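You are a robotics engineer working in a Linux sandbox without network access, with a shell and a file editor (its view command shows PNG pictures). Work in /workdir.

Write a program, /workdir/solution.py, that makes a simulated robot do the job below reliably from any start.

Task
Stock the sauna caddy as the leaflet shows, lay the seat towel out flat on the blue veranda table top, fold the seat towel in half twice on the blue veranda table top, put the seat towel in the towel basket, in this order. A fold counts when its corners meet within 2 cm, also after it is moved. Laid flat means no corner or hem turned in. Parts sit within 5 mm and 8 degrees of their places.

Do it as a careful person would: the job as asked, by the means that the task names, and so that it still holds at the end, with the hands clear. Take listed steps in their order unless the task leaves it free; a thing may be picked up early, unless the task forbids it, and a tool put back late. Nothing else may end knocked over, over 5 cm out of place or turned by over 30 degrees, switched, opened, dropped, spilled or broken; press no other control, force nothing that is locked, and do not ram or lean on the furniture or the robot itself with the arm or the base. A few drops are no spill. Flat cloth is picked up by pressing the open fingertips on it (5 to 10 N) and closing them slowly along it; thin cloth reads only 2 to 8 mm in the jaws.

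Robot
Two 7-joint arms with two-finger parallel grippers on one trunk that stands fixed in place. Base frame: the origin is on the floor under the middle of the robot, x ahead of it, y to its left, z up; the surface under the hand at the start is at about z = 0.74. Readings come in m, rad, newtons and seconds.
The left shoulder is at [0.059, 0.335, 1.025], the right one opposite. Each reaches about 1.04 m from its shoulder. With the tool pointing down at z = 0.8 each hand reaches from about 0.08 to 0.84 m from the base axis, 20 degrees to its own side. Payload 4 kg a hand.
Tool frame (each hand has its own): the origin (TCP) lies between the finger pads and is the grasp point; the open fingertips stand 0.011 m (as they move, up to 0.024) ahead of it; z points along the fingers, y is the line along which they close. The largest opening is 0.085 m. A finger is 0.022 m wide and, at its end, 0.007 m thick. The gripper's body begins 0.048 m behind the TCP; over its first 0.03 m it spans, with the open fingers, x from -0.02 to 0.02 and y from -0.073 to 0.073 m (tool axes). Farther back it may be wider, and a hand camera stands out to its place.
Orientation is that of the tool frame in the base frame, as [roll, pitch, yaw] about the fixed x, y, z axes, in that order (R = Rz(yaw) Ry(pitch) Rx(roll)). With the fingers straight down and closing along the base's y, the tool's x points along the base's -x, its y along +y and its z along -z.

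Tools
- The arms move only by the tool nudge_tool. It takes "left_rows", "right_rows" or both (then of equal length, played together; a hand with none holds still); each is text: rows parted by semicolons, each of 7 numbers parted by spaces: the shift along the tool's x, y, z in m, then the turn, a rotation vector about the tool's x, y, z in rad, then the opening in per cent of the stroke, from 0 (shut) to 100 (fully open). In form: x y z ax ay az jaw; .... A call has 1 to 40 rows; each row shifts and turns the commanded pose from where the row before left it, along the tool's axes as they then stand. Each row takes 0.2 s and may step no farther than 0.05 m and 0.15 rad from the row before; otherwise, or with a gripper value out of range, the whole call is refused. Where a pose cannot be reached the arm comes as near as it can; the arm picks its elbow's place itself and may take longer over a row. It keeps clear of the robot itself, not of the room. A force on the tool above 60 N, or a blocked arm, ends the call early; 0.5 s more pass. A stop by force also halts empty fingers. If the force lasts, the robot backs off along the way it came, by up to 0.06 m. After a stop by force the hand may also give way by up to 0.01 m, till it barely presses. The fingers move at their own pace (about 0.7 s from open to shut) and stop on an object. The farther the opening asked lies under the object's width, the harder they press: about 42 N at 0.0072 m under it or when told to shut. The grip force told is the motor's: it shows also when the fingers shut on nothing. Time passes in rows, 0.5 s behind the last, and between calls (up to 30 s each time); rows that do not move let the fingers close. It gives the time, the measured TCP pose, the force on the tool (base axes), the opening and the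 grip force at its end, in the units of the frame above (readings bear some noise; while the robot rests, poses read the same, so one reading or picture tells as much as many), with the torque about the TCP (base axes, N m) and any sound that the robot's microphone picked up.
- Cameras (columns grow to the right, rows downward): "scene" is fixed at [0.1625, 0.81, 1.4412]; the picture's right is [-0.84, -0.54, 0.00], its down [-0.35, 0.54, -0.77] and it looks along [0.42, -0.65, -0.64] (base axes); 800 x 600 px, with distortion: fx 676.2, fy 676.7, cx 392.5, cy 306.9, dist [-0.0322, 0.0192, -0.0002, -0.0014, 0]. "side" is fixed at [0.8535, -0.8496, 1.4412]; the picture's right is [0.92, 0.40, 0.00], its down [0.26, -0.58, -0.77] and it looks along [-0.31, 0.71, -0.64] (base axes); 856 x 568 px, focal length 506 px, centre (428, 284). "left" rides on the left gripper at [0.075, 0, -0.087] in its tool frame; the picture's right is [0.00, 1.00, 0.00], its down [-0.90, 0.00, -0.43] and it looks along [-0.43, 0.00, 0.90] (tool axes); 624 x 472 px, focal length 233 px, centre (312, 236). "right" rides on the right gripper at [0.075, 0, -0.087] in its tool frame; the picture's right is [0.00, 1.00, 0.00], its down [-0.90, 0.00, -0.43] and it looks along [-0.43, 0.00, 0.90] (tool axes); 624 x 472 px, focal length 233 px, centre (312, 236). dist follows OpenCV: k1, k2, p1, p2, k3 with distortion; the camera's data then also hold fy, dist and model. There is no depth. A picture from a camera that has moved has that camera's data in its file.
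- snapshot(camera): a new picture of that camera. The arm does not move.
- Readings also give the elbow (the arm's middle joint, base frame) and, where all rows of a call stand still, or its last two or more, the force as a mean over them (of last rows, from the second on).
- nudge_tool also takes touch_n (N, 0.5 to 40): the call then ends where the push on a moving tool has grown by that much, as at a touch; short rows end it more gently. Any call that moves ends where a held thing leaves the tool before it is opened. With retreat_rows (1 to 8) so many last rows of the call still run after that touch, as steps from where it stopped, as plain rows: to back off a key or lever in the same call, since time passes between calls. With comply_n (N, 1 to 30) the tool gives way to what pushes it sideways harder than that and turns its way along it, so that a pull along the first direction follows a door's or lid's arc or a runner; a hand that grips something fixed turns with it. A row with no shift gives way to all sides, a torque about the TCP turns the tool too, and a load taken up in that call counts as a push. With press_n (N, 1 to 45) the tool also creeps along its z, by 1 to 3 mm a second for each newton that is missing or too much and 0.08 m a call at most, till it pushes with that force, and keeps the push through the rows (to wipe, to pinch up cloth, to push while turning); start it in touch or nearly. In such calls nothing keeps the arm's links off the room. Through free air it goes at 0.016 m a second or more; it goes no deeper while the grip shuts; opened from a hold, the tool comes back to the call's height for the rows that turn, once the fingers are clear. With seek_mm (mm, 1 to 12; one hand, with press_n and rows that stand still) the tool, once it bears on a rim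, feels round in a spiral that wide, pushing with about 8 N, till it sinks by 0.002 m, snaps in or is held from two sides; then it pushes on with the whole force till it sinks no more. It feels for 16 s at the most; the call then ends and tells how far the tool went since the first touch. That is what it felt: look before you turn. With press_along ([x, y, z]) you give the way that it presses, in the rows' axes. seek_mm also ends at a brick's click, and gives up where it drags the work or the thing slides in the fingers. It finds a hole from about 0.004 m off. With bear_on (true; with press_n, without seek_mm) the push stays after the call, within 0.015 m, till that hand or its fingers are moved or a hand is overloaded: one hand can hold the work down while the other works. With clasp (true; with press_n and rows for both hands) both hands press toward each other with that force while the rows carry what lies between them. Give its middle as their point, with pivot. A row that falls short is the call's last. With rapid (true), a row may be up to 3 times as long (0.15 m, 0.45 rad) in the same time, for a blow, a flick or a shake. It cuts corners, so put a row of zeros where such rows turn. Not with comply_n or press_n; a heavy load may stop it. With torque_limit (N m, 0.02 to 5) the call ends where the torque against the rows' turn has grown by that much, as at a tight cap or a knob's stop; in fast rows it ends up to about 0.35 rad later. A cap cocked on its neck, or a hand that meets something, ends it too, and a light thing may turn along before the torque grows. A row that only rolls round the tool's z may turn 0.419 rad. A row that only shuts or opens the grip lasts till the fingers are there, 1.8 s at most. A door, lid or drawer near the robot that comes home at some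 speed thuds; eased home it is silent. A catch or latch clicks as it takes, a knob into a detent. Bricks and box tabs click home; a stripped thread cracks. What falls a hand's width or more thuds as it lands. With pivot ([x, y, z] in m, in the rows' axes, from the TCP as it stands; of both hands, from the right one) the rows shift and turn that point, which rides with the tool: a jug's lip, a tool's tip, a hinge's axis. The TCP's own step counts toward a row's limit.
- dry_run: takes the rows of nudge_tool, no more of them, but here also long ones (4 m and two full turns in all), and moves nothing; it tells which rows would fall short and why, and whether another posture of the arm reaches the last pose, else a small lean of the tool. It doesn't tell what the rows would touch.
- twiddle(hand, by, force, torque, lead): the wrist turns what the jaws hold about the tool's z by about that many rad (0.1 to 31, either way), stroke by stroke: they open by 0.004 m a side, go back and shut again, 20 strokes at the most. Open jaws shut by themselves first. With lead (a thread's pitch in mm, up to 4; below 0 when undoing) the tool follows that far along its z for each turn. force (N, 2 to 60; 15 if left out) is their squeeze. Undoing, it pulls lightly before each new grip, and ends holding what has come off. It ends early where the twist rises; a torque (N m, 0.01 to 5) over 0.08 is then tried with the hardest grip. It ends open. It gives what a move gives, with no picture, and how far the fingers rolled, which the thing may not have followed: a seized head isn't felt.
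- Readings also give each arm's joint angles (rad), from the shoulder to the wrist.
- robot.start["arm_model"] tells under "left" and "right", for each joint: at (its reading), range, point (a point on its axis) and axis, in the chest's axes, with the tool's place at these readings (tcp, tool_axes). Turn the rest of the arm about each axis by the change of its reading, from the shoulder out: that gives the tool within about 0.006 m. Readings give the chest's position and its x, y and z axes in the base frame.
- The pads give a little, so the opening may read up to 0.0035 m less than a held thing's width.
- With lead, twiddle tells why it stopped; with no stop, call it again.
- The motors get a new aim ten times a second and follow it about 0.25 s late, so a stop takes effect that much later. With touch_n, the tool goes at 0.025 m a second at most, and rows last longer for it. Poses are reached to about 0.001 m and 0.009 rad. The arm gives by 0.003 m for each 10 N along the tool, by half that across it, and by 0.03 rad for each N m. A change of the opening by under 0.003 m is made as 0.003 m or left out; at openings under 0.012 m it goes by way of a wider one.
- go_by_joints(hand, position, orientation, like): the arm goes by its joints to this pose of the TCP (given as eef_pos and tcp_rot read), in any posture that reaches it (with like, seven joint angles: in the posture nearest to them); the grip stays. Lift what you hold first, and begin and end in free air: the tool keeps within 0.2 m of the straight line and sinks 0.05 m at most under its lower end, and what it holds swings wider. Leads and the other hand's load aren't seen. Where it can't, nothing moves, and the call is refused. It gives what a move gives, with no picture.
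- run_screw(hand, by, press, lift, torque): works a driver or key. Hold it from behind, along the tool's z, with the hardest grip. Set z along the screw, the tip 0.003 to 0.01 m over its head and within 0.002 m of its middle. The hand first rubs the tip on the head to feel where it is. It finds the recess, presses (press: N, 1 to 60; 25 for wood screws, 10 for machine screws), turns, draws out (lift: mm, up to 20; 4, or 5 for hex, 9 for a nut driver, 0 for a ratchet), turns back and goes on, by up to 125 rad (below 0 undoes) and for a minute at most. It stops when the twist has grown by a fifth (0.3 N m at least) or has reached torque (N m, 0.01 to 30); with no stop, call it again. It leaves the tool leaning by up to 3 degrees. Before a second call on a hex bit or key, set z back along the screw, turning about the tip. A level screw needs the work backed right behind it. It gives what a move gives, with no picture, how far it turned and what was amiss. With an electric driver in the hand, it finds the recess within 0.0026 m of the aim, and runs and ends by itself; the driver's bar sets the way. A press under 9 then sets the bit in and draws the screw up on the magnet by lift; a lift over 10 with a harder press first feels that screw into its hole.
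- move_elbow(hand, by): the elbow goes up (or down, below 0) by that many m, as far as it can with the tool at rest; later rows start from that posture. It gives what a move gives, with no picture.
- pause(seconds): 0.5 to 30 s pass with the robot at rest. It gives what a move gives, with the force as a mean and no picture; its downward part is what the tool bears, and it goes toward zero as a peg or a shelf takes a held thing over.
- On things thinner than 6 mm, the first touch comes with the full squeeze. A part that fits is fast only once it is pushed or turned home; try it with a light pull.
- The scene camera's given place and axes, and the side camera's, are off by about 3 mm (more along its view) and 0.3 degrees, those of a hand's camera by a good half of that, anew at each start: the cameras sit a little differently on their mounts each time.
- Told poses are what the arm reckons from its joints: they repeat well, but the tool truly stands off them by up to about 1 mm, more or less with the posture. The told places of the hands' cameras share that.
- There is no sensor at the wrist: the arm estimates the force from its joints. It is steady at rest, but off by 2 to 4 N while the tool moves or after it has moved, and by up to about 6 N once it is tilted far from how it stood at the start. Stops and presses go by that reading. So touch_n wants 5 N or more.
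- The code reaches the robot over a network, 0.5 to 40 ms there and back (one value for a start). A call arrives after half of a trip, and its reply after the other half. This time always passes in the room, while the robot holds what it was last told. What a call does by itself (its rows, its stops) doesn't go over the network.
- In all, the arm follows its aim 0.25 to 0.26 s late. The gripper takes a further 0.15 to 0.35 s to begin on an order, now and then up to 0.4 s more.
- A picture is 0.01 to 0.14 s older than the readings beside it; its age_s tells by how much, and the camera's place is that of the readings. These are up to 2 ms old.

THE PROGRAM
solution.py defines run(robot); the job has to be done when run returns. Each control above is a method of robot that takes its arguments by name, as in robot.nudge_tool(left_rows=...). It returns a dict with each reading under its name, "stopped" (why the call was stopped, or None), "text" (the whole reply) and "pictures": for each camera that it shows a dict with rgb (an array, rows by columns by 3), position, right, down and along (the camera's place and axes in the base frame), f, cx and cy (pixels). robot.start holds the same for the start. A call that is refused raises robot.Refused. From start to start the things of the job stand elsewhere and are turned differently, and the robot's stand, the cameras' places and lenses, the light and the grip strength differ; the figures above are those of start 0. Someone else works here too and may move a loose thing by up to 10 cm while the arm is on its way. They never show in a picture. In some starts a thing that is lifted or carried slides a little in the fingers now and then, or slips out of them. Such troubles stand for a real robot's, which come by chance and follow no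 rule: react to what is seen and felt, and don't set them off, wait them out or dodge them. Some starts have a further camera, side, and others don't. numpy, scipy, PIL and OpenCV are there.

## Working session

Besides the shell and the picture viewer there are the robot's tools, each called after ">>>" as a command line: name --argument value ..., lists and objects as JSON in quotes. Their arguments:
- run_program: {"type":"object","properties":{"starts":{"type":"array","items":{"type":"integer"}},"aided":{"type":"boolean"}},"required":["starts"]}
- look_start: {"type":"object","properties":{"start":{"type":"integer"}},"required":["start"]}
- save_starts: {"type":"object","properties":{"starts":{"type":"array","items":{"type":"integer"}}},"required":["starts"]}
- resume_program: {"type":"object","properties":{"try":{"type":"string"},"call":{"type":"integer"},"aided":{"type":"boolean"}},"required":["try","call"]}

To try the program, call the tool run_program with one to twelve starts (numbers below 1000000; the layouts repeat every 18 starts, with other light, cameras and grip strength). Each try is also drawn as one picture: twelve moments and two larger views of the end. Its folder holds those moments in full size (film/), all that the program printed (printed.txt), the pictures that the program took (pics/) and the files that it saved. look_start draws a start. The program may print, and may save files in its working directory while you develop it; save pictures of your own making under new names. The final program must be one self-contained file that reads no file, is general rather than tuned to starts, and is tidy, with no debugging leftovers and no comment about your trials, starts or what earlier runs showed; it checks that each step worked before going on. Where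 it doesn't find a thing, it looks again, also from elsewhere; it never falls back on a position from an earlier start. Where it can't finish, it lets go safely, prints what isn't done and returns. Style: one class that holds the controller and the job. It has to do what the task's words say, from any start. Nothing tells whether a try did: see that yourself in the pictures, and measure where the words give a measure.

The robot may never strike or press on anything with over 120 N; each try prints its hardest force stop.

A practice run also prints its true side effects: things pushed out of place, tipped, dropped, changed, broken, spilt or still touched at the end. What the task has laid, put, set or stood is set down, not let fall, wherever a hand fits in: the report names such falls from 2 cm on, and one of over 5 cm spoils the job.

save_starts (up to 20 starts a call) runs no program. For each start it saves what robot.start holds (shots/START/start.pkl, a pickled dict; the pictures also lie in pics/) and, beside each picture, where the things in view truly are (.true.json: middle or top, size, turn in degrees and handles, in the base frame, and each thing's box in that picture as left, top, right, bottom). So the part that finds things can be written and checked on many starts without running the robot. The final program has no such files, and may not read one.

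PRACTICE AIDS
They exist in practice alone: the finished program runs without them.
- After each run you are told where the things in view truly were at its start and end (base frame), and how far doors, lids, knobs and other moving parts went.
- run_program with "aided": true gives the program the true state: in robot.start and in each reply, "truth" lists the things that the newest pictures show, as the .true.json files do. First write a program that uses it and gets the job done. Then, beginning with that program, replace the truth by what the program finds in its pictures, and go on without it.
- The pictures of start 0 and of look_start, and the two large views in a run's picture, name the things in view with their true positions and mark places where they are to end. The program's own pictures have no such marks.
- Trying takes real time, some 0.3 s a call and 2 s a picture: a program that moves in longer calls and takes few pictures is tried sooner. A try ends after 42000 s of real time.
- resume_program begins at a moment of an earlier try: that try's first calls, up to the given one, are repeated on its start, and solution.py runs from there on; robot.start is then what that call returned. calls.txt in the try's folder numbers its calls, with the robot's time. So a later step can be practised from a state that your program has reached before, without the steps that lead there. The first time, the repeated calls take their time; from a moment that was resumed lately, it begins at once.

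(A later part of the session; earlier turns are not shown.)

```bash
cd /workdir; sed -n 990,1654p dev/core.py | head -c 29000
```

```text
    # ---- seeing the towel ----

    def room(self, points):
        """How far table points lie from the front edge, the basket, the caddy and the leaflet."""
        def from_box(frame, size):
            return np.linalg.norm(np.maximum(np.abs(within(frame, points)) - np.array(size[:2]) / 2, 0), axis=-1)

        stand = np.r_[placed(self.leaflet, (0.2, 0.0)), self.leaflet[2]]
        return np.stack([points[..., 0] - self.front, from_box(self.basket, BASKET), from_box(self.caddy, CADDY_SIZE),
                         from_box(stand, (0.4, LEAFLET[1]))], -1)

    def look_down(self, hand, place, z):
        """A picture of the table round a place, at which the fingers point from a height."""
        away = unit(place - SHOULDER[hand][:2])
        yaw = SIDE[hand] * max(0.0, SIDE[hand] * bearing(away) + 0.25)
        for back in np.arange(0, 0.3, 0.01):
            pose = self.leaning(hand, place - back * away, z - TABLE, yaw, STROKE)
            if (z - TABLE) * np.linalg.norm(tool_axes(pose)[:2, 2]) < back + 0.005:
                break
        self.go(hand, pose, rest=2)
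        return self.look(hand)

    def find_site(self):
        """Find the basket and the table's edge, and choose where the towel is to lie. Returns whether that worked."""
        for turn in range(4):
            shift = 0.05 * min(turn, 1) * heading(2.4 * turn)
            views = [self.look_down("right", shift + place, 1.12) for place in ((0.36, -0.2), (0.55, -0.3))]
            front, (basket, contrast) = table_front(views[0]), find_basket(views)
            self.note("front", front, "basket", basket, round(contrast, 2))
            if front is not None and contrast > 0.4:
                self.front, self.basket = front, basket
                sites = plane_grid((0.35, -0.25), (0.65, 0.25), 0.005).reshape(-1, 2)
                spare = self.room(sites[:, None] + spaced(SQUARE * TOWEL[::-1], 0.02)).min(1) - (0.055, 0.08, 0.09, 0.06)
                crowding = np.sum(np.minimum(spare, 0) ** 2, axis=1) + 0.02 * np.sum((sites - (0.48, 0.0)) ** 2, axis=1)
                self.site = sites[np.argmin(crowding)]
                self.note("site", self.site, spare[np.argmin(crowding)])
                self.park("right")
                return True
        return False

    def map_towel(self, view):
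        grid = plane_grid((self.front, self.basket[1] - 0.2), (self.front + TABLE_DEPTH - 0.05, self.caddy[1] + 0.1), CELL)
        room = self.room(grid)
        blueness = sample(view["tint"], project(view, raised(grid, TABLE)))[..., 1]
        wood = cv2.dilate(np.uint8(blueness < np.percentile(blueness, 80) - 0.55), np.ones((5, 5))) > 0
        return map_cloth(view, grid, np.all(room >= (0.005, 0.0, 0.008, 0.008), axis=-1) & ~(wood & (room[..., 1] < 0.05)))

    def see_towel(self, place, z=1.13, hand="left"):
        """Look at the towel, from higher up or farther aside until all of it shows."""
        cloth = None
        for turn in range(4):
            cloth = self.map_towel(self.look_down(hand, place + (0.01, 0.0), min(z + 0.04 * turn, 1.2)))
            if cloth is None:
                place = self.site + 0.12 * heading(2.4 * turn)
            elif cloth.cut:
                place = (cloth.outline.min(0) + cloth.outline.max(0)) / 2
            else:
                break
        self.tell("round")
        return cloth

    def follow_basket(self):
        """Look where the basket stands now."""
        basket, contrast = find_basket([self.look_down("right", self.basket[:2], 1.08)], *(self.basket + np.outer((-1, 1), (0.13, 0.13, 0.6))))
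        self.note("basket now", np.round(1000 * (basket - self.basket)), round(contrast, 2))
        if contrast > 0.4:
            self.basket = basket

    # ---- handling the towel ----

    def leaning(self, hand, place, lift, yaw, gap, tilt=(0.0, 0.0), other=None):
        """The most upright reachable pose with the fingertips over a place, clear of the other arm if its pose is given.

        Near the table both fingertips stay equally high, but for a tilt that is asked."""
        azimuth = bearing(np.subtract(place, SHOULDER[hand][:2]))
        yaw = azimuth + SIDE[hand] * np.clip(SIDE[hand] * (yaw - azimuth), 0.13, 5.95)
        away = heading(azimuth - yaw) * np.sign(np.linalg.norm(place - 0.32 * np.array(tilt) - SHOULDER[hand][:2]) - 0.35)
        ways = [unit(away * (1, 0)), away] if lift < 0.03 and (gap > 0.037 or place[0] < self.front + 0.03) else [away]
        for way, lean in ((way, lean) for way in ways for lean in np.arange(0, 0.6 if way[1] == 0 else 1.2, 0.02)):
            slope = np.sin(lean) * way + tilt @ spin(yaw)
            ahead, aside = unit(slope) * min(np.linalg.norm(slope), 0.94)
            pose = Pose(0, 0, 0, yaw, np.arcsin(ahead / np.sqrt(1 - aside ** 2)), np.arcsin(aside), gap)
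            axes = tool_axes(pose)
            tips = raised(place, TABLE + lift + np.abs(axes[2, :2]) @ (0.011, gap / 2 + 0.005))
            pose = Pose(*(tips - tip_reach(gap) * axes[:, 2]), *pose[3:])
            clear = other is None or cdist([wrist(pose)], forearm(OTHER[hand], other)).min() > 0.115
            if clear and self.spare_reach(hand, pose) > 0.012:
                break
        return pose

    def nearest_yaw(self, hand, place, way):
        """The yaw nearest to the hand's own in which its fingers close along a way."""
        yaws = [self.wrist_yaw(hand, place, bearing(way) + turn) for turn in (np.pi / 2, -np.pi / 2)]
        return sorted(yaws, key=lambda choice: abs(choice[0] - self.goal[hand].yaw) + 10 * (choice[1] < 0))[0][0]

    def fits(self, hand, pose):
        """Whether a hand reaches a pose and has room there."""
        posts = self.obstacles(None)
        posts = posts[np.linalg.norm(posts[:, :2] - pose[:2], axis=1) < 0.2]
        return self.spare_reach(hand, pose) > 0.01 and self.clearance(pose, box_points(hand_boxes(pose.gap), 0.02), posts) > 0.004

    def apart(self, *poses):
        """The least distance between the hands in two poses."""
        one, other = (pose[:3] + box_points(hand_boxes(pose.gap), 0.025) @ tool_axes(pose).T for pose in poses)
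        return cdist(one, other).min()

    def park(self, *hands):
        """Take empty hands up and out of the way."""
        paths = {}
        for hand in hands:
            now = self.goal[hand]
            paths[hand] = [now if now.z > 0.88 else self.leaning(hand, now[:2], 0.13, now.yaw, now.gap),
                           self.park_pose(hand)._replace(gap=STROKE)]
        arrived = self.move(paths)
        for hand in hands:
            if not arrived or np.abs(np.subtract(self.state[hand + "_joint angles"], POSTURE)[[0, 2, 4]]).max() > 0.9:
                self.note("HOME", hand, self.state[hand + "_joint angles"])
                self.home(hand)

    def make_way_for(self, hand):
        """Swing the other arm out, so that a hand can work all over the table."""
        self.park(*SIDE)
        self.go(OTHER[hand], Pose(0.3, -0.6 * SIDE[hand], 1.12, -1.1 * SIDE[hand]))

    def hands_at(self, hold, gap):
        """Both hands' poses in a hold. Close together they lean apart, and the nearer one gives way to the other."""
        line = heading(hold.angle)
        places = {hand: hold[:2] + SIDE[hand] * hold.span / 2 * line for hand in SIDE}
        far, near = sorted(SIDE, key=lambda hand: -places[hand][0])
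        splay, tilt, inward = 2.5 * (0.17 - hold.span), hold.tilt * forward(hold), SIDE[near] * line
        poses = {far: self.leaning(far, places[far], hold.lift, hold.angle + self.twist[far], gap, tilt + max(splay, hold.splay) * inward)}
        splay = max(2 * splay - tool_axes(poses[far])[:2, 2] @ inward, hold.splay)
        poses[near] = self.leaning(near, places[near], hold.lift, hold.angle + self.twist[near], gap, tilt - splay * inward, poses[far])
        return {hand: poses[hand] for hand in SIDE}

    def carry(self, *holds, gap=0.0, pace=0.04, **options):
        """Lead both hands together through some holds. Returns whether they arrived."""
        steps = []
        for hold in holds:
            change = np.subtract(hold, self.hold)
            count = int(np.ceil(max((np.linalg.norm(change[:3]) + abs(change[4]) / 2) / pace, abs(change[3]) / 0.1, 1)))
            steps += [self.hands_at(Hold(*(self.hold + change * (k + 1) / count)), gap) for k in range(count)]
            self.hold = hold
        return self.move({hand: [step[hand] for step in steps] for hand in SIDE}, **options)

    def fingertips(self, hand):
        """Where a hand's shut fingertips are, as x, y and height over the table."""
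        place, axes = self.tool(hand)
        return place + tip_reach(0) * axes[:, 2] - TABLE * UP

    def measure_hold(self):
        """Take the hold from where the shut fingertips are."""
        self.hold = hold_between(*map(self.fingertips, SIDE))

    def grips(self, *hands):
        return all(self.goal[hand].gap == 0 and 0.0007 < self.width(hand) < 0.014 for hand in hands)

    def pinch(self, poses, drift=(0.0, 0.0), most=STROKE):
        """Close the fingertips slowly along the cloth and ease it off the table. Returns whether all hands have cloth.

        With a drift, the hands move that way as they close, so that the fingers on that side stand still."""
        closing = {}
        for hand, pose in poses.items():
            self.go(hand, pose._replace(z=pose.z - 0.006), touch_n=6)
            self.note("touch", hand, np.round(pose, 3), round(self.tool(hand)[0][2] - pose.z, 4))
            gaps = np.linspace(pose.gap, 0.0, 1 + round(pose.gap / 0.0056))
            late = np.r_[gaps[0], gaps[:-1]]  # the fingers follow a row behind the arm
            sag = np.abs(tool_axes(pose)[2, 1:]) @ [late / 2, [tip_reach(gap) for gap in late]]
            levels = self.tool(hand)[0][2] - 0.0035 + 0.8 * (sag - sag[0])
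            places = pose[:2] + np.outer(pose.gap - late, drift) / 2 + np.outer(np.arange(len(gaps)) % 2, 0.001 * heading(pose.yaw))
            closing[hand] = [Pose(*place, z, *pose[3:6], gap) for place, z, gap in zip(places, levels, gaps)]
        self.move(closing, rest=3, stroking=True)
        self.note("shut", [(self.width(hand), self.state[hand + "_ft_force"]) for hand in poses])
        if max(map(self.width, poses)) > most:
            self.peek(*poses)
            return False
        self.move({hand: [path[-1]._replace(z=path[-1].z + rise) for rise in np.geomspace(0.0015, 0.02, 9)]
                   for hand, path in closing.items()}, rest=1)
        self.note("eased", [self.width(hand) for hand in poses])
        self.peek(*poses)
        return self.grips(*poses)

    def drop(self, *hands):
        """Open the fingers where they are and leave."""
        self.move({hand: [self.goal[hand]._replace(z=self.goal[hand].z + 0.001, gap=0.03)] for hand in hands}, rest=3)
        self.park(*hands)

    def pinch_tip(self, hand, tip, inward):
        """Pinch the cloth just inside a tip of its outline, and deeper in if that fails."""
        for depth in (0.02, 0.035, 0.06):
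            place = tip + depth * inward
            pose = self.leaning(hand, place, 0.0, self.nearest_yaw(hand, place, inward), 0.04)
            if self.fits(hand, pose) and pose.x > self.front + 0.015 and self.apart(pose, self.goal[OTHER[hand]]) > 0.03:
                above = self.leaning(hand, place, 0.14, pose.yaw, pose.gap)
                if self.go(hand, above, pose._replace(z=pose.z + 0.04)) and self.pinch({hand: pose}):
                    return True
                self.set_gap(hand, 0.04, rest=2)
                self.go(hand, above)
        return False

    def choose_twist(self, holds, gap):
        """Turn each hand's camera inward or outward, so that both have room in some holds. Returns whether they do."""
        options = {hand: [] for hand in SIDE}
        for halves in range(-1, 4):
            self.twist = {hand: SIDE[hand] * np.pi * halves for hand in SIDE}
            for hand in SIDE:
                poses = [self.hands_at(hold, gap)[hand] for hold in holds]
                strain = max(abs(pose.yaw - hold.angle - self.twist[hand]) for pose, hold in zip(poses, holds))
                if strain < 0.5 and all(self.fits(hand, pose) for pose in poses):
                    options[hand].append((self.twist[hand], 0.05 * strain + 0.0005 * halves, poses))
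        best = -np.inf
        for (left, left_cost, left_poses), (right, right_cost, right_poses) in product(*options.values()):
            apart = min(0.05, *map(self.apart, left_poses, right_poses))
            if apart > 0.02 and apart - left_cost - right_cost > best:
                best, self.twist = apart - left_cost - right_cost, {"left": left, "right": right}
        return best > -np.inf

    def plan_lay(self, grip, gap, end, way, length, sweep):
        """The holds that lift cloth till a length hangs free, draw it down along a way to an end and sweep on from there.

        Away from the robot it is drawn up over the table's edge, which combs its free hem out.
        Returns None where the hands have no room."""
        if way[0] > 0.5:
            high = Hold(max(self.front - 0.04, CROSSBAR + 0.016), end.y, length + 0.05, end.angle, grip.span)
            down = [high._replace(lift=length - 0.065), high._replace(x=self.front + 0.02, lift=length - 0.06),
                    high._replace(x=self.front + 0.45 * length, lift=0.72 * length)]
        else:
            high = Hold(*(end[:2] - (length + 0.035) * way), length + 0.05, end.angle, grip.span)
            down = [high._replace(lift=length + 0.012), shifted(high, 0.05 * way)._replace(lift=length - 0.012)]
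        plan = Lay(grip, [Hold(*(2 * np.array(grip[:2]) + high[:2]) / 3, high.lift, grip.angle, grip.span), high],
                   down + [shifted(end, -0.02 * way, 0.022), end], [shifted(end, ahead * way)._replace(lift=lift) for ahead, lift in sweep])
        if grip.x - grip.span / 2 * abs(np.cos(grip.angle)) > self.front + 0.012 and self.choose_twist([grip, *plan.up, *plan.down, *plan.off], gap):
            return plan
        self.note("no room", np.round(grip, 3), np.round(end, 3))
        return None

    def approach(self, hold, gap):
        """Bring both open hands over a hold. Returns whether they got there."""
        self.park(*SIDE)
        self.hold = READY
        ready = self.move({hand: [pose] for hand, pose in self.hands_at(self.hold, gap).items()})
        ready = ready and self.carry(hold._replace(lift=0.14), gap=gap)
        self.hold = hold._replace(lift=0.02)
        return ready

    def pinch_pair(self, hold, gap, most=0.009):
        """Pinch the cloth at both places of a hold, whose tilt pins it under the forward or the rear fingers.

        Returns whether both jaws have cloth."""
        poses, drift = self.hands_at(hold, gap), np.sign(hold.tilt) * forward(hold)
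        ready = self.approach(hold, gap) and self.move({hand: [pose._replace(z=pose.z + 0.025)] for hand, pose in poses.items()}, rest=1)
        self.hold = shifted(self.hold, gap / 2 * drift)
        return ready and self.pinch(poses, drift, most)

    def lay(self, plan, gap):
        """Pinch the cloth and carry out a planned lay. Returns whether both hands kept it to the end."""
        if not self.pinch_pair(plan.grip, gap):
            self.drop(*SIDE)
            return False
        held = self.carry(self.hold._replace(lift=0.05), *plan.up, rest=5) and self.grips(*SIDE)
        self.note("hung", held, [self.width(hand) for hand in SIDE])
        held = held and self.carry(plan.down[0], pace=0.02, rest=1)
        if held and self.carry(*plan.down[1:], pace=0.025) and self.grips(*SIDE):
            self.release(*plan.off)
            return True
        self.abandon()
        return False

    def release(self, hold, *sweep, gap=0.03):
        """Open the fingers on the way to a hold, sweep on through more holds, and leave."""
        self.carry(hold, gap=gap, rest=3)
        if sweep:
            self.carry(*sweep, gap=gap, pace=0.012)
        self.carry(self.hold._replace(lift=0.15, tilt=0.0), gap=gap)
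        self.park(*SIDE)

    def abandon(self):
        """Set down in the clear whatever the hands still hold."""
        holding = [hand for hand in SIDE if self.grips(hand)]
        if holding and all(self.goal[hand].gap == 0 for hand in SIDE):
            self.measure_hold()
            aside = sum(SIDE[hand] for hand in holding) * self.hold.span / 2
            self.carry(self.hold._replace(lift=max(self.hold.lift, 0.25)),
                       Hold(self.site[0], self.site[1] - aside / 2, 0.4, np.pi / 2, self.hold.span))
        if len(holding) == 2:
            self.carry(Hold(self.site[0] + 0.08, self.site[1], 0.02, np.pi / 2, min(self.hold.span, 0.3)))
        elif holding:
            hand = holding[0]
            self.park(OTHER[hand])
            self.go(hand, *(self.leaning(hand, self.site + (ahead, SIDE[hand] * aside), lift, 0.0, 0.0)
                            for ahead, aside, lift in ((0.0, -0.05, 0.4), (0.05, 0.12, 0.02))))
        self.drop(*SIDE)

    def draw_out(self, hand):
        """Hang the towel from one hand, draw it along the table, and pinch its tail with the other hand."""
        way = np.array([0.0, SIDE[hand]])
        here, line = np.array(self.goal[hand][:2]), self.site + (0.02, 0.0)
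        self.go(OTHER[hand], self.park_pose(OTHER[hand])._replace(y=line[1] - 0.45 * SIDE[hand], yaw=-0.6 * SIDE[hand]))
        self.go(hand, self.leaning(hand, (2 * here + line) / 3, 0.2, self.goal[hand].yaw, 0.0),
                self.leaning(hand, line - 0.18 * way, 0.55, 0.0, 0.0), rest=4)
        if not self.grips(hand):
            return False
        self.go(hand, *(self.leaning(hand, line + along * way, lift, 0.0, 0.0) for along, lift in ((0.0, 0.4), (0.19, 0.19), (0.23, 0.16))),
                pace=0.035)
        cloth = self.map_towel(self.look_down(OTHER[hand], line - 0.16 * way + (0.03, 0.0), 1.02)) if self.grips(hand) else None
        self.tell("kite")
        if cloth is None:
            return False
        tail = find_tip(cloth, -way)
        corners = [corner for corner in find_corners(cloth) if (corner[0] - tail[0]) @ way < 0.05]
        self.note("corners", np.round(corners, 3).tolist())
        return self.pinch_tip(OTHER[hand], *min(corners or [tail], key=lambda corner: corner[0] @ way))

    def stretch(self):
        """Lift the towel by both hands and part them until it is taut. Returns whether both still have it."""
        self.measure_hold()
        self.twist = {hand: np.pi * np.round(self.goal[hand].yaw / np.pi) - np.pi / 2 for hand in SIDE}
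        place = np.array(self.goal["left"][:2]), np.array(self.goal["right"][:2])
        self.move({hand: [self.leaning(hand, at, 0.17, self.twist[hand] + self.hold.angle, 0.0)] for hand, at in zip(SIDE, place)})
        self.hold = self.hold._replace(lift=0.17)
        if self.grips(*SIDE) and self.carry(Hold(*self.site, 0.3, np.pi / 2, min(self.hold.span, 0.3))):
            self.carry(self.hold._replace(span=0.51), touch_n=5)
            self.measure_hold()
            self.note("span", self.hold.span)
            self.carry(self.hold._replace(span=self.hold.span - 0.012))
        return self.grips(*SIDE)

    def open_heap(self, cloth, turn):
        """Take the towel by a tip and by the corner that then hangs lowest, and lay it down stretched between them."""
        middle = cloth.outline.mean(0)
        tips = sorted((find_tip(cloth, heading(angle)) for angle in np.arange(0, 2 * np.pi, np.pi / 8)),
                      key=lambda found: -np.linalg.norm(found[0] - middle))
        tips = [(tip, inward) for tip, inward in tips[2 * (turn % 4):]
                if np.all(self.room(tip + 0.02 * inward) > (0.02, 0.06, 0.07, 0.05))]
        tip, inward = tips[0] if tips else (middle, unit(self.site - middle))
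        hand = "left" if tip[1] > middle[1] else "right"
        self.park(*SIDE)
        if not self.pinch_tip(hand, tip, inward):
            return self.park(hand)
        for passes in range(3):
            if not (self.draw_out(hand) and self.stretch()):
                return self.abandon()
            if self.hold.span > 0.36 or passes == 2:
                break
            self.carry(self.hold._replace(lift=0.06, span=min(self.hold.span, 0.28)))
            self.drop(hand)
            hand = OTHER[hand]
        line = self.site + (0.11, 0.0) + np.arange(-0.3, 0.3, 0.005)[:, None] * (0, 1)
        free = line[np.all(self.room(line) > (0.0, 0.075, 0.085, 0.045), axis=1) | (np.abs(line - self.site)[:, 1] < 0.15)]
        end = Hold(*free.mean(0), 0.008, np.pi / 2, min(self.hold.span, np.ptp(free[:, 1])))
        if not self.carry(shifted(end, (-0.3, 0.0), 0.31)._replace(span=self.hold.span), shifted(end, (-0.12, 0.0), 0.12), end, pace=0.03):
            return self.abandon()
        self.release(end)

    def lay_by_hem(self, cloth, hem, kind):
        """Take a hem with both hands and lay the towel out behind it. Returns whether there was room to try.

        The hands keep away from the corners, which would stay creased, except from sharp ones, where the layers meet."""
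        line, depth, gap = hem.line, 0.046, 0.058
        inward = leftward(line[-1] - line[0])
        for margin, short in product((0.065, 0.035), depth + np.array([0.0, 0.02, 0.04])):
            ends = [spaced(way, 0.016 if unit(leg(cloth, way[0], 0.07)) @ unit(leg(cloth, way[0], -0.07)) > 0.35 else margin)[1]
                    for way in (line, line[::-1])]
            right, left = sorted(ends, key=lambda end: end[1] + 0.4 * end[0] * (line[0, 1] + line[-1, 1]) / 2)
            edge = hold_between(*raised([left, right], 0.0))
            facing = np.sign(inward @ forward(edge))
            grip = shifted(edge, (depth - gap / 2) * facing * forward(edge))._replace(tilt=0.05 * facing)
            angle = np.pi / 2 if kind != "side" else 0.0 if left[0] > right[0] else np.pi
            way = heading(angle + np.pi / 2 if kind == "side" else np.pi * (kind == "near"))
            ahead = np.sign(way @ heading(angle - np.pi / 2))
            end = Hold(*(self.site + (hem.drop / 2 - short) * way), 0.01, angle, grip.span, LEAN * ahead)
            plan = self.plan_lay(grip, gap, end, way, hem.drop - depth + 0.015, ((0.004, 0.01), (0.05, 0.008)))
            if plan is not None:
                self.note("LAY", kind, "flip" if ahead * facing > 0 else "keep", way.round(), hem.drop, round(grip.span, 3))
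                self.last_lay = kind
                self.balked = [] if self.lay(plan, gap) else self.balked + [kind]
                return True
        return False

    def stroke(self, hand, tip, way, floor):
        """The poses of a pinned stroke toward a tip, by opening, push and slope; None where the hand has no room."""
        for swerve, turn in product((0.0, 0.35, -0.35, 0.7, -0.7), (0.0, np.pi)):
            along = way @ spin(swerve)
            yaw, slack = self.wrist_yaw(hand, tip, self.nearest_yaw(hand, tip, along) + turn)

            def pose(gap, lift, rise):
                return self.leaning(hand, tip + (gap / 2 - PIN) * along, floor + lift + min(rise, 0.0), yaw, gap,
                                    rise / np.hypot(gap + 0.007, rise) * along)

            if slack > 0.08 and (floor or all(self.fits(hand, pose(gap, 0.0, 0.004)) for gap in (0.014, STROKE))):
                return pose
        return None

    def iron(self, tips, floor=0.0):
        """Flatten tips of the cloth: one finger pins it, and as the jaws open the other one skims outward over the tip.

        `tips` has, for each hand, the point where a tip belongs, the way outward, and how deep it is turned in.
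        The outer finger rises as it meets a turned-in tip, to turn it like a page, and ends by pressing it down."""
        strokes = {hand: self.stroke(hand, tip, way, floor) for hand, (tip, way, _) in tips.items()}
        strokes = {hand: pose for hand, pose in strokes.items() if pose}
        self.note("iron", list(strokes), [round(1000 * tips[hand][2]) for hand in strokes])
        gaps = np.arange(0.012, PIN - 0.004, 0.004)
        if not strokes or not self.move({hand: [pose(gaps[0], lift, SKIM) for lift in (0.1, 0.03)]
                                         for hand, pose in strokes.items()}, rest=1):
            return
        paths = {}
        for hand, pose in strokes.items():
            self.go(hand, pose(gaps[0], -0.004, SKIM), touch_n=6)
            level = self.tool(hand)[0][2] - pose(gaps[0], 0.0, SKIM).z - 0.002
            self.note("level", hand, round(level + 0.002, 4))
            cut = tips[hand][2]
            rises = np.interp(gaps + 0.007 - PIN + 2 * cut, (0.003, 0.012), (0.0015, 0.011)) if cut else np.full(len(gaps), SKIM)
            steps = list(zip(gaps, rises)) + [(gaps[-1], rise) for rise in (rises[-1], SKIM, 0.0, -0.003, *[-0.005] * 4, SKIM)]
            paths[hand] = [pose(gap, level, rise)._replace(gap=next_gap) for (gap, rise), (next_gap, _) in zip(steps[:1] + steps, steps)]
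        self.move(paths, rest=2, stroking=True)
        self.peek(*strokes)
        for lift in (0.03, 0.1):
            self.move({hand: [pose(steps[-1][0], lift, SKIM)] for hand, pose in strokes.items()})

    def smooth(self, cloth, corners, least):
        """Iron those corners of the flat towel that lack some least length, two at a time."""
        self.park(*SIDE)
        for edge in edges(corners, heading(0.0)):
            cuts = cdist(edge, cloth.outline).min(1)
            self.iron({hand: (tip, unit(np.sign(within(np.r_[corners.mean(0), bearing(edge[1] - edge[0])], tip)) @ spin(-bearing(edge[1] - edge[0]))),
                              max(cut, 0.014) * (cut > 0.007))
                       for hand, tip, cut in zip(("right", "left"), edge, cuts) if cut >= least})
            self.peek(*SIDE)
        self.park(*SIDE)

    def lies_as(self, cloth, size, stray, misfit):
        """The corners, long side first, if the cloth lies as a rectangle of a size within some limits; otherwise None."""
        if cloth is None or cloth.cut:
            return None
        corners, strayed = fit_sheet(cloth)
        sides = np.linalg.norm(np.roll(corners, -1, 0) - corners, axis=1)
        first = int(sides[0] + sides[2] < sides[1] + sides[3])
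        errors = np.roll(sides, -first) - np.tile(size, 2)
        self.note("sheet", np.round(errors * 1000), "stray", round(strayed * 1000, 1), "area", round(cloth.area / np.prod(size), 3))
        return np.roll(corners, -first, 0) if strayed < stray and np.abs(errors).max() < misfit else None

    def choose_lay(self, cloth, corners):
        """The kind of lay that best mends a towel which lies nearly flat.

        A lay opens what is turned up at the trailing hem; what is tucked under has to pass over the table's edge."""
        near, far = (cdist(edge, cloth.outline).min(1).max() > FLAT for edge in edges(corners, heading(0.0)))
        length, width = (np.linalg.norm(np.diff(edges(corners, heading(angle)), axis=1), axis=-1).min() for angle in (0.0, np.pi / 2))
        if self.last_lay == "flip" and (far or width < TOWEL[1] - 0.01):
            return "near"
        if length < TOWEL[0] - 0.012:
            return "flip" if self.last_lay == "side" and width > TOWEL[1] - 0.01 and not near else "far" if self.last_lay == "side" else "side"
        if self.last_lay != "far" and (near or not far and self.last_lay != "near"):
            return "far"
        return "near" if self.last_lay == "far" and width < TOWEL[1] - 0.01 else "flip"

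    def spread(self, cloth, turn, wish):
        """Open the towel further: by a hem where one shows, if possible with the kind of lay wished for, otherwise by its tips."""
        options = []
        for hem in find_hems(cloth) if self.stalled < 3 else []:
            far = leftward(hem.line[-1] - hem.line[0])[0] < 0
            for kind in ["side"] if hem.drop == TOWEL[0] else ["far"] if far else ["near", "flip"]:
                liking = (kind == wish) + 0.15 * (kind == "far") - 0.1 * (kind == "flip") - 0.2 * (kind == self.last_lay)
                options.append((hem.merit + liking - 0.6 * self.balked.count(kind), hem, kind))
        options.sort(key=lambda option: -option[0])
        self.note("hems", wish, [(np.round(hem.line[[0, -1]], 3).tolist(), round(float(merit), 2), kind) for merit, hem, kind in options[:3]])
        if any(self.lay_by_hem(cloth, hem, kind) for _, hem, kind in options[:10]):
            self.stalled = self.stalled + 1 if cloth.area < 0.75 * np.prod(TOWEL) else 0
        else:
            self.stalled, self.last_lay = 0, None
            self.open_heap(cloth, turn)

    def lay_flat(self):
        """Open the towel out until it lies flat. Returns its corners, or None."""
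        smoothed, unseen = False, 0
        for turn in range(30):
            self.park(*SIDE)
            cloth = self.see_towel(self.site)
            unseen += cloth is None
            if unseen > 2 or self.state["t"] > PATIENCE:
             
```

```bash
cd /workdir; sed -n 1405,1654p dev/core.py
```

```text
        self.peek(*strokes)
        for lift in (0.03, 0.1):
            self.move({hand: [pose(steps[-1][0], lift, SKIM)] for hand, pose in strokes.items()})

    def smooth(self, cloth, corners, least):
        """Iron those corners of the flat towel that lack some least length, two at a time."""
        self.park(*SIDE)
        for edge in edges(corners, heading(0.0)):
            cuts = cdist(edge, cloth.outline).min(1)
            self.iron({hand: (tip, unit(np.sign(within(np.r_[corners.mean(0), bearing(edge[1] - edge[0])], tip)) @ spin(-bearing(edge[1] - edge[0]))),
                              max(cut, 0.014) * (cut > 0.007))
                       for hand, tip, cut in zip(("right", "left"), edge, cuts) if cut >= least})
            self.peek(*SIDE)
        self.park(*SIDE)

    def lies_as(self, cloth, size, stray, misfit):
        """The corners, long side first, if the cloth lies as a rectangle of a size within some limits; otherwise None."""
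        if cloth is None or cloth.cut:
            return None
        corners, strayed = fit_sheet(cloth)
        sides = np.linalg.norm(np.roll(corners, -1, 0) - corners, axis=1)
        first = int(sides[0] + sides[2] < sides[1] + sides[3])
        errors = np.roll(sides, -first) - np.tile(size, 2)
        self.note("sheet", np.round(errors * 1000), "stray", round(strayed * 1000, 1), "area", round(cloth.area / np.prod(size), 3))
        return np.roll(corners, -first, 0) if strayed < stray and np.abs(errors).max() < misfit else None

    def choose_lay(self, cloth, corners):
        """The kind of lay that best mends a towel which lies nearly flat.

        A lay opens what is turned up at the trailing hem; what is tucked under has to pass over the table's edge."""
        near, far = (cdist(edge, cloth.outline).min(1).max() > FLAT for edge in edges(corners, heading(0.0)))
        length, width = (np.linalg.norm(np.diff(edges(corners, heading(angle)), axis=1), axis=-1).min() for angle in (0.0, np.pi / 2))
        if self.last_lay == "flip" and (far or width < TOWEL[1] - 0.01):
            return "near"
        if length < TOWEL[0] - 0.012:
            return "flip" if self.last_lay == "side" and width > TOWEL[1] - 0.01 and not near else "far" if self.last_lay == "side" else "side"
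        if self.last_lay != "far" and (near or not far and self.last_lay != "near"):
            return "far"
        return "near" if self.last_lay == "far" and width < TOWEL[1] - 0.01 else "flip"

    def spread(self, cloth, turn, wish):
        """Open the towel further: by a hem where one shows, if possible with the kind of lay wished for, otherwise by its tips."""
        options = []
        for hem in find_hems(cloth) if self.stalled < 3 else []:
            far = leftward(hem.line[-1] - hem.line[0])[0] < 0
            for kind in ["side"] if hem.drop == TOWEL[0] else ["far"] if far else ["near", "flip"]:
                liking = (kind == wish) + 0.15 * (kind == "far") - 0.1 * (kind == "flip") - 0.2 * (kind == self.last_lay)
                options.append((hem.merit + liking - 0.6 * self.balked.count(kind), hem, kind))
        options.sort(key=lambda option: -option[0])
        self.note("hems", wish, [(np.round(hem.line[[0, -1]], 3).tolist(), round(float(merit), 2), kind) for merit, hem, kind in options[:3]])
        if any(self.lay_by_hem(cloth, hem, kind) for _, hem, kind in options[:10]):
            self.stalled = self.stalled + 1 if cloth.area < 0.75 * np.prod(TOWEL) else 0
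        else:
            self.stalled, self.last_lay = 0, None
            self.open_heap(cloth, turn)

    def lay_flat(self):
        """Open the towel out until it lies flat. Returns its corners, or None."""
        smoothed, unseen = False, 0
        for turn in range(30):
            self.park(*SIDE)
            cloth = self.see_towel(self.site)
            unseen += cloth is None
            if unseen > 2 or self.state["t"] > PATIENCE:
                break
            corners = self.lies_as(cloth, TOWEL, 0.07, 0.05)
            lack = 1.0 if corners is None else cdist(corners, cloth.outline).min(1).max()
            if not smoothed and 0.006 < lack < 0.045 and self.lies_as(cloth, TOWEL, 0.045, 0.014) is not None:
                self.note("STEP smooth", lack)
                self.smooth(cloth, corners, 0.006)
                smoothed = True
            elif lack < FLAT and self.lies_as(cloth, TOWEL, FLAT + 0.001, 0.012) is not None:
                self.inspect("flat")
                return corners
            elif cloth is not None:
                self.spread(cloth, turn, None if corners is None else self.choose_lay(cloth, corners))
                smoothed = False
        return None

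    # ---- folding and stowing ----

    def slide(self, steps):
        """Rest the fingertips on the towel and slide it along through the hands' poses in some steps. Returns whether they arrived."""
        if not self.move({hand: [pose._replace(z=pose.z + 0.02)] for hand, pose in steps[0].items()}, rest=1):
            return False
        paths = {}
        for hand, pose in steps[0].items():
            self.go(hand, pose._replace(z=pose.z - 0.01), touch_n=5)
            level = self.tool(hand)[0][2] - pose.z - 0.002
            self.note("level", hand, round(level + 0.002, 4))
            paths[hand] = [step[hand]._replace(z=step[hand].z + level) for step in steps]
        return self.move(paths, pace=0.025, rest=1, stroking=True)

    def scoop(self, corners, layers):
        """Pull the towel's near edge out over the table's, lift it from below and take all its layers by their faces.

        Returns where the corners lay once they had been pulled along, or None if a hand has not got every layer."""
        near, margin = edges(corners, heading(0.0))[0], 0.03 if layers == 1 else 0.021
        start = hold_between(*raised([inset(near, -margin), inset(near, margin)], 0.0))
        play = 0.06 + max(0.0, 0.5 * (self.front - NEAREST))
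        brink = start._replace(x=self.front - OVERHANG, y=np.clip(start.y, -play, play), angle=np.pi / 2)

        def hands(edge, inside, lift, gap, tilt):
            hold = shifted(edge, (inside + gap / 2 * np.sqrt(1 - tilt ** 2)) * forward(edge))
            return self.hands_at(hold._replace(lift=max(lift, layers * LAYER - max(tilt, 0.0) * gap), tilt=tilt), gap)

        self.twist = {"left": 0.0, "right": -np.pi} if layers == 1 else {"left": np.pi, "right": -2 * np.pi}
        pulls = [hands(Hold(*step), -0.012, 0.0, 0.06, -0.04) for step in np.linspace(start, brink, 6)]
        if not (self.approach(shifted(start, (0.02, 0.0)), 0.06) and self.slide(pulls)):
            return self.park(*SIDE)
        self.true_corners("pulled")
        self.peek(*SIDE)
        steps = [hands(brink, *step) for step in SCOOP]
        lacking = list(SIDE)
        for again in range(3):
            if again:
                self.move({hand: [hands(brink, *step)[hand] for step in UNSCOOP] for hand in lacking}, rest=1, stroking=True)
            self.move({hand: [late[hand]._replace(gap=step[hand].gap) for late, step in zip(steps, steps[1:])] for hand in lacking},
                      rest=2, stroking=True)
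            self.note("scooped", [self.width(hand) for hand in SIDE], self.state["stopped"])
            self.true_corners("scooped")
            self.peek(*SIDE)
            lacking = [hand for hand in SIDE if not self.grips(hand) or self.width(hand) < SQUEEZED[layers]]
            if not lacking:
                self.hold = shifted(brink, (SCOOP[-1, 0], 0.0), SCOOP[-1, 1])._replace(tilt=SCOOP[-1, 3])
                return placed(np.r_[brink[:2], brink.angle], within(np.r_[start[:2], start.angle], corners))
        return self.drop(*SIDE)

    def fold(self, corners, layers, size):
        """Bring the near edge, drawn taut, over onto the far one. Returns the corners of the folded towel, or None."""
        self.note("STEP fold", layers)
        corners = self.scoop(corners, layers)
        if corners is None:
            return None
        far = hold_between(*raised(edges(corners, heading(0.0))[1, ::-1], 0.009 + layers * LAYER))
        for lean in (1.0, 0.75, 0.5, 0.25, 0.0):
            end = shifted(far, -LIP * forward(far))._replace(span=1.05 * self.hold.span, tilt=-0.55 * lean, splay=0.15 + 0.15 * lean)
            off = [shifted(end, ahead * forward(far), rise) for ahead, rise in ((0.007, 0.0), (0.025, 0.0), (0.028, 0.03))]
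            if all(self.fits(hand, pose) for hand, pose in self.hands_at(off[1], 0.022).items()):
                break
        start, flap = np.array(self.hold._replace(span=end.span, splay=0.3)), (end.x - self.hold.x) / 2
        swing = [Hold(*(start + end + before * (start - end)) / 2)._replace(lift=end.lift + high * flap, tilt=tilt * end.tilt)
                 for before, high, tilt in SWING]
        if not (self.carry(*swing[:-2], pace=0.03) and self.carry(*swing[-2:], pace=0.015, rest=1)):
            return self.abandon()
        held = self.grips(*SIDE)
        self.note("lean", lean, [self.width(hand) for hand in SIDE])
        self.true_corners("down")
        self.peek(*SIDE)
        self.release(*off, gap=0.022)
        cloth = self.see_towel(np.array([end.x - flap / 2, end.y]), 1.05)
        self.inspect("half" if layers == 1 else "quarter")
        return self.lies_as(cloth, size, 0.02, 0.024) if held else None

    def fold_once(self, corners):
        return self.fold(corners, 1, HALF)

    def fold_again(self, corners):
        """Turn the halved towel so that an end faces the robot, and fold that end over."""
        middle = edges(corners, heading(0.0)).mean(0)
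        start = hold_between(*raised([inset(middle, -0.07), inset(middle, 0.07)], LAYER))
        spots = np.array([(self.front + HALF[0] / 2 + 0.012, share * 0.6 * (self.front - NEAREST)) for share in (0, -0.5, 0.5, -1, 1)])
        spare = self.room(spots[:, None] + spaced(SQUARE * HALF, 0.02))[..., 1:] - (0.07, 0.15, 0.05)
        turned = start._replace(x=spots[0, 0], angle=np.pi)
        holds = [Hold(*step) for step in np.linspace(start, turned, 12)]
        holds.append(turned._replace(y=spots[np.minimum(spare.min((1, 2)), 0).argmax(), 1]))
        self.note("STEP turn", holds[-1].y)
        if self.approach(start, STROKE) and self.slide([self.hands_at(hold, STROKE) for hold in holds]):
            self.hold = holds[-1]
            self.carry(self.hold._replace(lift=0.1), READY, gap=STROKE)
        self.park(*SIDE)
        corners = self.lies_as(self.see_towel(np.array(holds[-1][:2]) - (0.04, 0.0)), HALF, 0.035, 0.035)
        self.inspect("half")
        return None if corners is None else self.fold(squared(corners, 1, HALF), 2, QUARTER)

    def spin_to(self, start, end, turn):
        """Slide the twice folded towel by its middle to a place, turning it on the way. Returns its corners, or None."""
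        path = [self.leaning("right", start + share * (end - start), 2 * LAYER, share ** 2 * turn - max(turn, 0) - 0.3, STROKE)
                for share in np.linspace(0, 1, 8)]
        if self.go("right", path[0]._replace(z=path[0].z + 0.1)):
            self.slide([{"right": pose} for pose in path])
        self.rise("right", 0.88)
        cloth = self.see_towel(end, 1.0, "right")
        self.inspect("moved")
        return self.lies_as(cloth, QUARTER, 0.022, 0.028)

    def stow(self, corners):
        """Take the folded towel by the end where its corners meet and lay it in the basket. Returns whether it lies there."""
        self.note("STEP stow")
        self.park(*SIDE)
        self.follow_basket()
        near, far = edges(corners, heading(0.0))[:, 1]
        corners = self.spin_to(corners.mean(0), np.array([self.front + 0.15, 0.0]), -np.pi - bearing(far - near))
        if corners is None or self.scoop(squared(corners, 0, QUARTER), 4) is None:
            return False
        length, grip = QUARTER[0] - LIP, self.hold
        rises = [shifted(grip, (ahead * length, 0.0), high * length) for ahead, high in ((0.05, 0.15), (0.25, 0.5), (0.6, 0.9), (0.8, 1.3))]
        holds = [Hold(*placed(self.basket, (QUARTER[0] / 2 + 0.008 - gone * length, 0.0)), 0.018 + high * length,
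                      self.basket[2] + np.pi / 2, grip.span, tilt) for gone, high, tilt in DESCENT]
        if not (self.carry(*rises, holds[0], pace=0.025, rest=3) and self.grips(*SIDE)):
            return self.abandon()
        self.true_corners("hung")
        self.peek(*SIDE)
        if not self.carry(*holds[1:], pace=0.02, rest=1):
            return self.abandon()
        self.true_corners("down")
        self.peek(*SIDE)
        self.release(*(shifted(self.hold, -back * forward(self.hold), rise) for back, rise in ((0.005, 0.0), (0.015, 0.005), (0.015, 0.05))),
                     gap=0.022)
        corners = self.lies_as(self.see_towel(self.basket[:2], 1.0, "right"), QUARTER, 0.022, 0.028)
        self.inspect("stowed")
        return True

    # ---- the whole job ----

    def tend_towel(self):
        """Lay the towel flat, fold it twice and stow it; after a step that went wrong, begin again by laying it flat."""
        for _ in range(6):
            self.done = 1
            corners = self.lay_flat()
            if corners is None:
                return
            for fold in (self.fold_once, self.fold_again):
                if corners is not None:
                    self.done += 1
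                    corners = fold(corners)
            if corners is not None:
                self.done += 1
                if self.stow(corners):
                    self.done += 1
                    return

    def work(self):
        """Do the job, leave the hands clear, and say what is not done."""
        try:
            self.home("right")
            self.done = int(self.stock_caddy())
            self.note("STOCKED", self.done)
            self.park("left")
            if self.done and self.find_site():
                self.tend_towel()
            self.park(*SIDE)
        except self.robot.Refused as refusal:
            print("The robot refused a move:", refusal)
        if self.done < len(STEPS):
            print("Not done:", "; ".join(STEPS[self.done:]))


def run(robot):
    SaunaJob(robot).work()
```

```bash
cd /workdir; echo "[dict(FROM='113_start58', DO='once again stow')]" > dev/variants.txt; echo 0 > dev/count.txt; cat dev/res.py
```

```text
"""set a job up for a resumed try"""
from devjob import *
import re
class R(Dev):
    DEPTH=0.002; INSET=0.012; GAP=0.04; ROUNDS=6; FOLD_GAP=0.04
    def restore(s, run):
        log = open(f'/workdir/runs/{run}/log.txt').read(); f = lambda t: np.array(t.split(), float)
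        m = re.findall(r'calibrated \[(.*?)\] \S+ \[(.*?)\]', log)[-1]
        s.caddy = f(m[0]); s.mount['left'] = f(m[1]) / 1000
        s.leaflet = f(re.findall(r'leaflet \[(.*?)\]', log)[-1]); s.basket = f(re.findall(r'basket \[(.*?)\]', log)[-1])
        s.front = float(re.findall(r'front ([\d.]+)', log)[-1]); s.site = f(re.findall(r'site \[(.*?)\]', log)[-1])
        s.stocked = list(PARTS)
        s.note('calibrated', s.caddy, 1, s.mount['left'] * 1000); s.note('leaflet', s.leaflet); s.note('front', s.front, 'basket', s.basket); s.note('site', s.site); s.note('STOCKED')
        for h in SIDE:
            s.goal[h] = s.goal[h]._replace(yaw=s.wrist_yaw(h, s.goal[h], s.goal[h].yaw)[0])
    def truth(s):
        return (s.things('seat towel') or [None])[0]
    def tell(s, tag):
        t = s.truth()
        if t: s.note('T', tag, 'open', t['lies_open'], 'top', t['top_z'], t['own_corners'])
    def true_corners(s, tag=None):
        s.robot.snapshot(camera='scene')
        c = np.array(s.truth()['own_corners'])
        if tag: s.note('C', tag, np.round((c - (0, 0, 0.741)) * 1000).astype(int).tolist(), s.truth()['top_z'])
        return c
    def peek(s, *hands):
        for h in hands: s.look(h)
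    def side(s, place, way=(0.0, 1.0), hand='right', lean=0.55, lift=0.05):
        way = np.array(way); old = s.goal[hand]
        yaw = s.wrist_yaw(hand, place, bearing(way))[0]
        s.go(hand, s.leaning(hand, place, 0.13, yaw, STROKE), s.leaning(hand, place, lift, yaw, STROKE, lean * way), rest=2); s.look(hand)
        s.go(hand, s.leaning(hand, place, 0.13, yaw, STROKE))
    def scene(s):
        s.robot.snapshot(camera='scene')
def guard(fn, cls=R):
    def run(robot):
        j = cls(robot)
        try: fn(j)
        except Exception: j.note(traceback.format_exc())
        finally: j.save()
    return run
```

>>> resume_program --try "113_start58" --call 213 --aided true

```text
start 58: the program ran to its end; ended at 572 s after 108 calls; force stops 0; side effects: none; picture: runs/125_start58/film.png
truly, at the start (base frame, m): sauna caddy middle [0.492, 0.472, 0.751], turned 64.0 degrees; brown scent bottle middle [0.674, 0.213, 0.785], turned 88.0 degrees; green scent bottle middle [0.622, 0.141, 0.785], turned -108.0 degrees; grey scent bottle middle [0.534, 0.16, 0.785], turned 113.0 degrees; foot balm pot middle [0.396, 0.123, 0.766], turned 169.0 degrees; round yellow soap middle [0.348, 0.047, 0.758], turned -174.0 degrees; round bath brush middle [0.362, 0.207, 0.773], turned -112.0 degrees; berry cordial can middle [0.523, 0.257, 0.786], turned -95.0 degrees; berry cordial can middle [0.642, 0.049, 0.786], turned -125.0 degrees; seat towel middle [0.446, -0.065, 0.759], its own corners [[0.456, 0.04, 0.741], [0.511, -0.108, 0.741], [0.392, -0.18, 0.742], [0.347, -0.013, 0.756]], 27% lying open; blue veranda table top top [0.62, 0.0, 0.74], turned -90.0 degrees; towel basket top [0.488, -0.379, 0.745], turned -107.0 degrees; towel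 basket middle [0.488, -0.379, 0.76], turned -107.0 degrees; sauna caddy leaflet middle [0.845, 0.383, 0.873], turned -89.0 degrees
truly, at the end (base frame, m): sauna caddy middle [0.492, 0.472, 0.751], turned 64.0 degrees; brown scent bottle middle [0.438, 0.459, 0.793], turned 57.0 degrees; green scent bottle middle [0.467, 0.523, 0.793], turned -4.0 degrees; grey scent bottle middle [0.506, 0.426, 0.793], turned 113.0 degrees; foot balm pot middle [0.537, 0.488, 0.774], turned 168.0 degrees; round yellow soap middle [0.576, 0.392, 0.766], turned -174.0 degrees; round bath brush middle [0.606, 0.454, 0.781], turned -112.0 degrees; berry cordial can middle [0.369, 0.492, 0.794], turned -94.0 degrees; berry cordial can middle [0.399, 0.556, 0.794], turned 167.0 degrees; seat towel middle [0.377, -0.005, 0.744], its own corners [[0.267, -0.084, 0.742], [0.281, -0.08, 0.743], [0.281, -0.085, 0.741], [0.268, -0.081, 0.747]], 27% lying open; blue veranda table top top [0.62, 0.0, 0.74], turned -90.0 degrees; towel basket top [0.488, -0.379, 0.745], turned -107.0 degrees; towel basket middle [0.488, -0.379, 0.76], turned -107.0 degrees
```

```bash
cd /workdir; cut -c1-220 runs/125_start58/log.txt; ls runs/125_start58/pics | tr '\n' ' '
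```

```text
[0 v-1 t356 r0] calibrated [0.492  0.4714 1.1146] 1 [ 0.1914 -1.818  -0.3119  2.8209  1.7972 -2.3337]
[0 v-1 t356 r0] leaflet [0.7498 0.3858 0.034 ]
[0 v-1 t356 r0] front 0.27400000000000013 basket [ 0.4853 -0.3782 -0.2935]
[0 v-1 t356 r0] site [0.5   0.045]
[0 v-1 t356 r0] STOCKED
[0 v-1 t356 r0] VAR {'FROM': '113_start58', 'DO': 'once again stow'}
[3 v0 t362 r6] T round open 0.98 top 0.752 [[0.323, 0.295, 0.741], [0.34, -0.134, 0.741], [0.667, -0.125, 0.741], [0.652, 0.298, 0.741]]
[3 v0 t362 r6] sheet [ 3. -3. -1.  2.] stray 6.2 area 1.004
[3 v0 t362 r6] STEP fold 1
[8 v0 t374 r18] level left -0.0009
[9 v0 t376 r22] level right -0.0008
[11 v0 t378 r30] C pulled [[261, 292, 0], [262, -132, -3], [594, -139, 0], [596, 286, 0]] 0.749
[14 v2 t386 r57] scooped [0.0016, 0.0016] None
[15 v2 t386 r58] C scooped [[293, 282, 30], [291, -116, 38], [594, -139, 0], [595, 286, 0]] 0.779
[19 v4 t393 r96] lean 1.0 [0.0016, 0.0016]
[20 v4 t393 r97] C down [[576, 287, 19], [582, -143, 35], [602, -138, 0], [593, 283, 0]] 0.776
[26 v6 t401 r112] HOME left [-0.922, 0.644, -1.843, 1.527, 0.632, 1.765, 2.107]
[27 v6 t405 r115] HOME right [-0.983, 0.473, -1.646, 1.524, 0.469, 1.648, 2.313]
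[30 v7 t411 r120] T round open 0.5 top 0.757 [[0.588, 0.288, 0.742], [0.603, -0.144, 0.745], [0.605, -0.139, 0.741], [0.593, 0.283, 0.741]]
[31 v7 t411 r122] C half [[588, 288, 1], [603, -144, 4], [605, -139, 0], [593, 283, 0]] 0.757
[31 v7 t411 r122] == half [7. 7.]
[31 v7 t411 r122] AT half 31
[31 v7 t411 r122] sheet [11.  0.  2.  2.] stray 8.3 area 1.032
[31 v7 t411 r122] STEP turn 0.0
[36 v7 t423 r134] level left 0.0004
[37 v7 t424 r141] level right 0.0002
[42 v8 t440 r182] T round open 0.5 top 0.757 [[0.283, 0.079, 0.742], [0.716, 0.08, 0.745], [0.713, 0.081, 0.741], [0.288, 0.083, 0.741]]
[42 v8 t440 r182] sheet [11.  2.  3.  1.] stray 4.6 area 1.035
[43 v8 t440 r184] C half [[283, 79, 1], [716, 80, 4], [713, 81, 0], [288, 83, 0]] 0.757
[43 v8 t440 r184] == half [5. 6.]
[43 v8 t440 r184] AT half 43
[43 v8 t440 r184] STEP fold 2
[48 v8 t457 r199] level left -0.0024
[49 v8 t458 r205] level right -0.0034
[51 v8 t460 r213] C pulled [[258, 81, 0], [693, 83, 4], [691, 84, 0], [268, 85, 0]] 0.755
[54 v10 t466 r236] scooped [0.0023, 0.0023] None
[55 v10 t466 r238] C scooped [[290, 80, 40], [693, 83, 4], [691, 84, 0], [291, 81, 26]] 0.781
[59 v12 t473 r282] lean 1.0 [0.0023, 0.0023]
[60 v12 t473 r283] C down [[679, 89, 39], [693, 83, 5], [691, 84, 2], [674, 87, 27]] 0.788
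[66 v14 t486 r304] HOME right [-1.0, 0.421, -1.6, 1.527, 0.422, 1.62, 2.363]
[69 v15 t492 r309] T round open 0.26 top 0.765 [[0.706, 0.083, 0.743], [0.693, 0.084, 0.743], [0.691, 0.084, 0.742], [0.694, 0.082, 0.748]]
[70 v15 t492 r310] C quarter [[706, 83, 2], [693, 84, 2], [691, 84, 1], [694, 82, 7]] 0.765
[70 v15 t492 r310] == quarter 15
[70 v15 t492 r310] AT quarter 70
[70 v15 t492 r310] sheet [4. 3. 4. 1.] stray 5.2 area 1.051
[70 v15 t492 r310] STEP stow
[73 v16 t497 r315] basket now [ 1. -1. -1.] 0.87
[76 v16 t505 r325] level right -0.0002
[80 v17 t519 r396] T round open 0.26 top 0.764 [[0.318, -0.081, 0.744], [0.33, -0.081, 0.743], [0.333, -0.082, 0.742], [0.329, -0.08, 0.748]]
[81 v17 t519 r397] C moved [[318, -81, 3], [330, -81, 2], [333, -82, 1], [329, -80, 7]] 0.764
[81 v17 t519 r397] == moved 15
[81 v17 t519 r397] AT moved 81
[81 v17 t519 r397] sheet [10.  5.  6.  3.] stray 4.0 area 1.08
[86 v17 t537 r417] level left -0.0071
[87 v17 t539 r429] level right -0.0051
[89 v17 t541 r445] C pulled [[263, -82, 5], [275, -81, 4], [277, -82, 2], [275, -80, 10]] 0.764
[92 v19 t546 r489] scooped [0.0029, 0.0023] None
[93 v19 t546 r490] C scooped [[291, -80, 32], [276, -79, 7], [276, -81, 0], [292, -78, 29]] 0.773
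[97 v21 t554 r538] scooped [0.0023, 0.0023] None
[98 v21 t554 r540] C scooped [[291, -81, 33], [294, -80, 13], [280, -84, 0], [292, -77, 35]] 0.776
[102 v23 t561 r594] scooped [0.0023, 0.0023] None
[103 v23 t561 r595] C scooped [[292, -81, 31], [294, -78, 11], [281, -85, 0], [292, -77, 35]] 0.776
[108 v25 t572 r622] STOWED False
249_scene.json 249_scene.png 252_left.json 252_left.png 261_scene.json 261_scene.png 262_left.json 262_left.png 263_right.json 263_right.png 265_scene.json 265_scene.png 266_left.json 266_left.png 267_right.json 267_right.png 270_scene.json 270_scene.png 271_left.json 271_left.png 272_right.json 272_right.png 280_left.json 280_left.png 281_scene.json 281_scene.png 293_left.json 293_left.png 294_scene.json 294_scene.png 302_scene.json 302_scene.png 303_left.json 303_left.png 304_right.json 304_right.png 306_scene.json 306_scene.png 307_left.json 307_left.png 308_right.json 308_right.png 311_scene.json 311_scene.png 312_left.json 312_left.png 313_right.json 313_right.png 320_left.json 320_left.png 321_scene.json 321_scene.png 324_right.json 324_right.png 332_right.json 332_right.png 333_scene.json 333_scene.png 341_scene.json 341_scene.png 342_left.json 342_left.png 343_right.json 343_right.png 345_scene.json 345_scene.png 346_left.json 346_left.png 347_right.json 347_right.png 350_scene.json 350_scene.png 351_left.json 351_left.png 352_right.json 352_right.png 355_scene.json 355_scene.png 356_left.json 356_left.png 357_right.json 357_right.png 
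```

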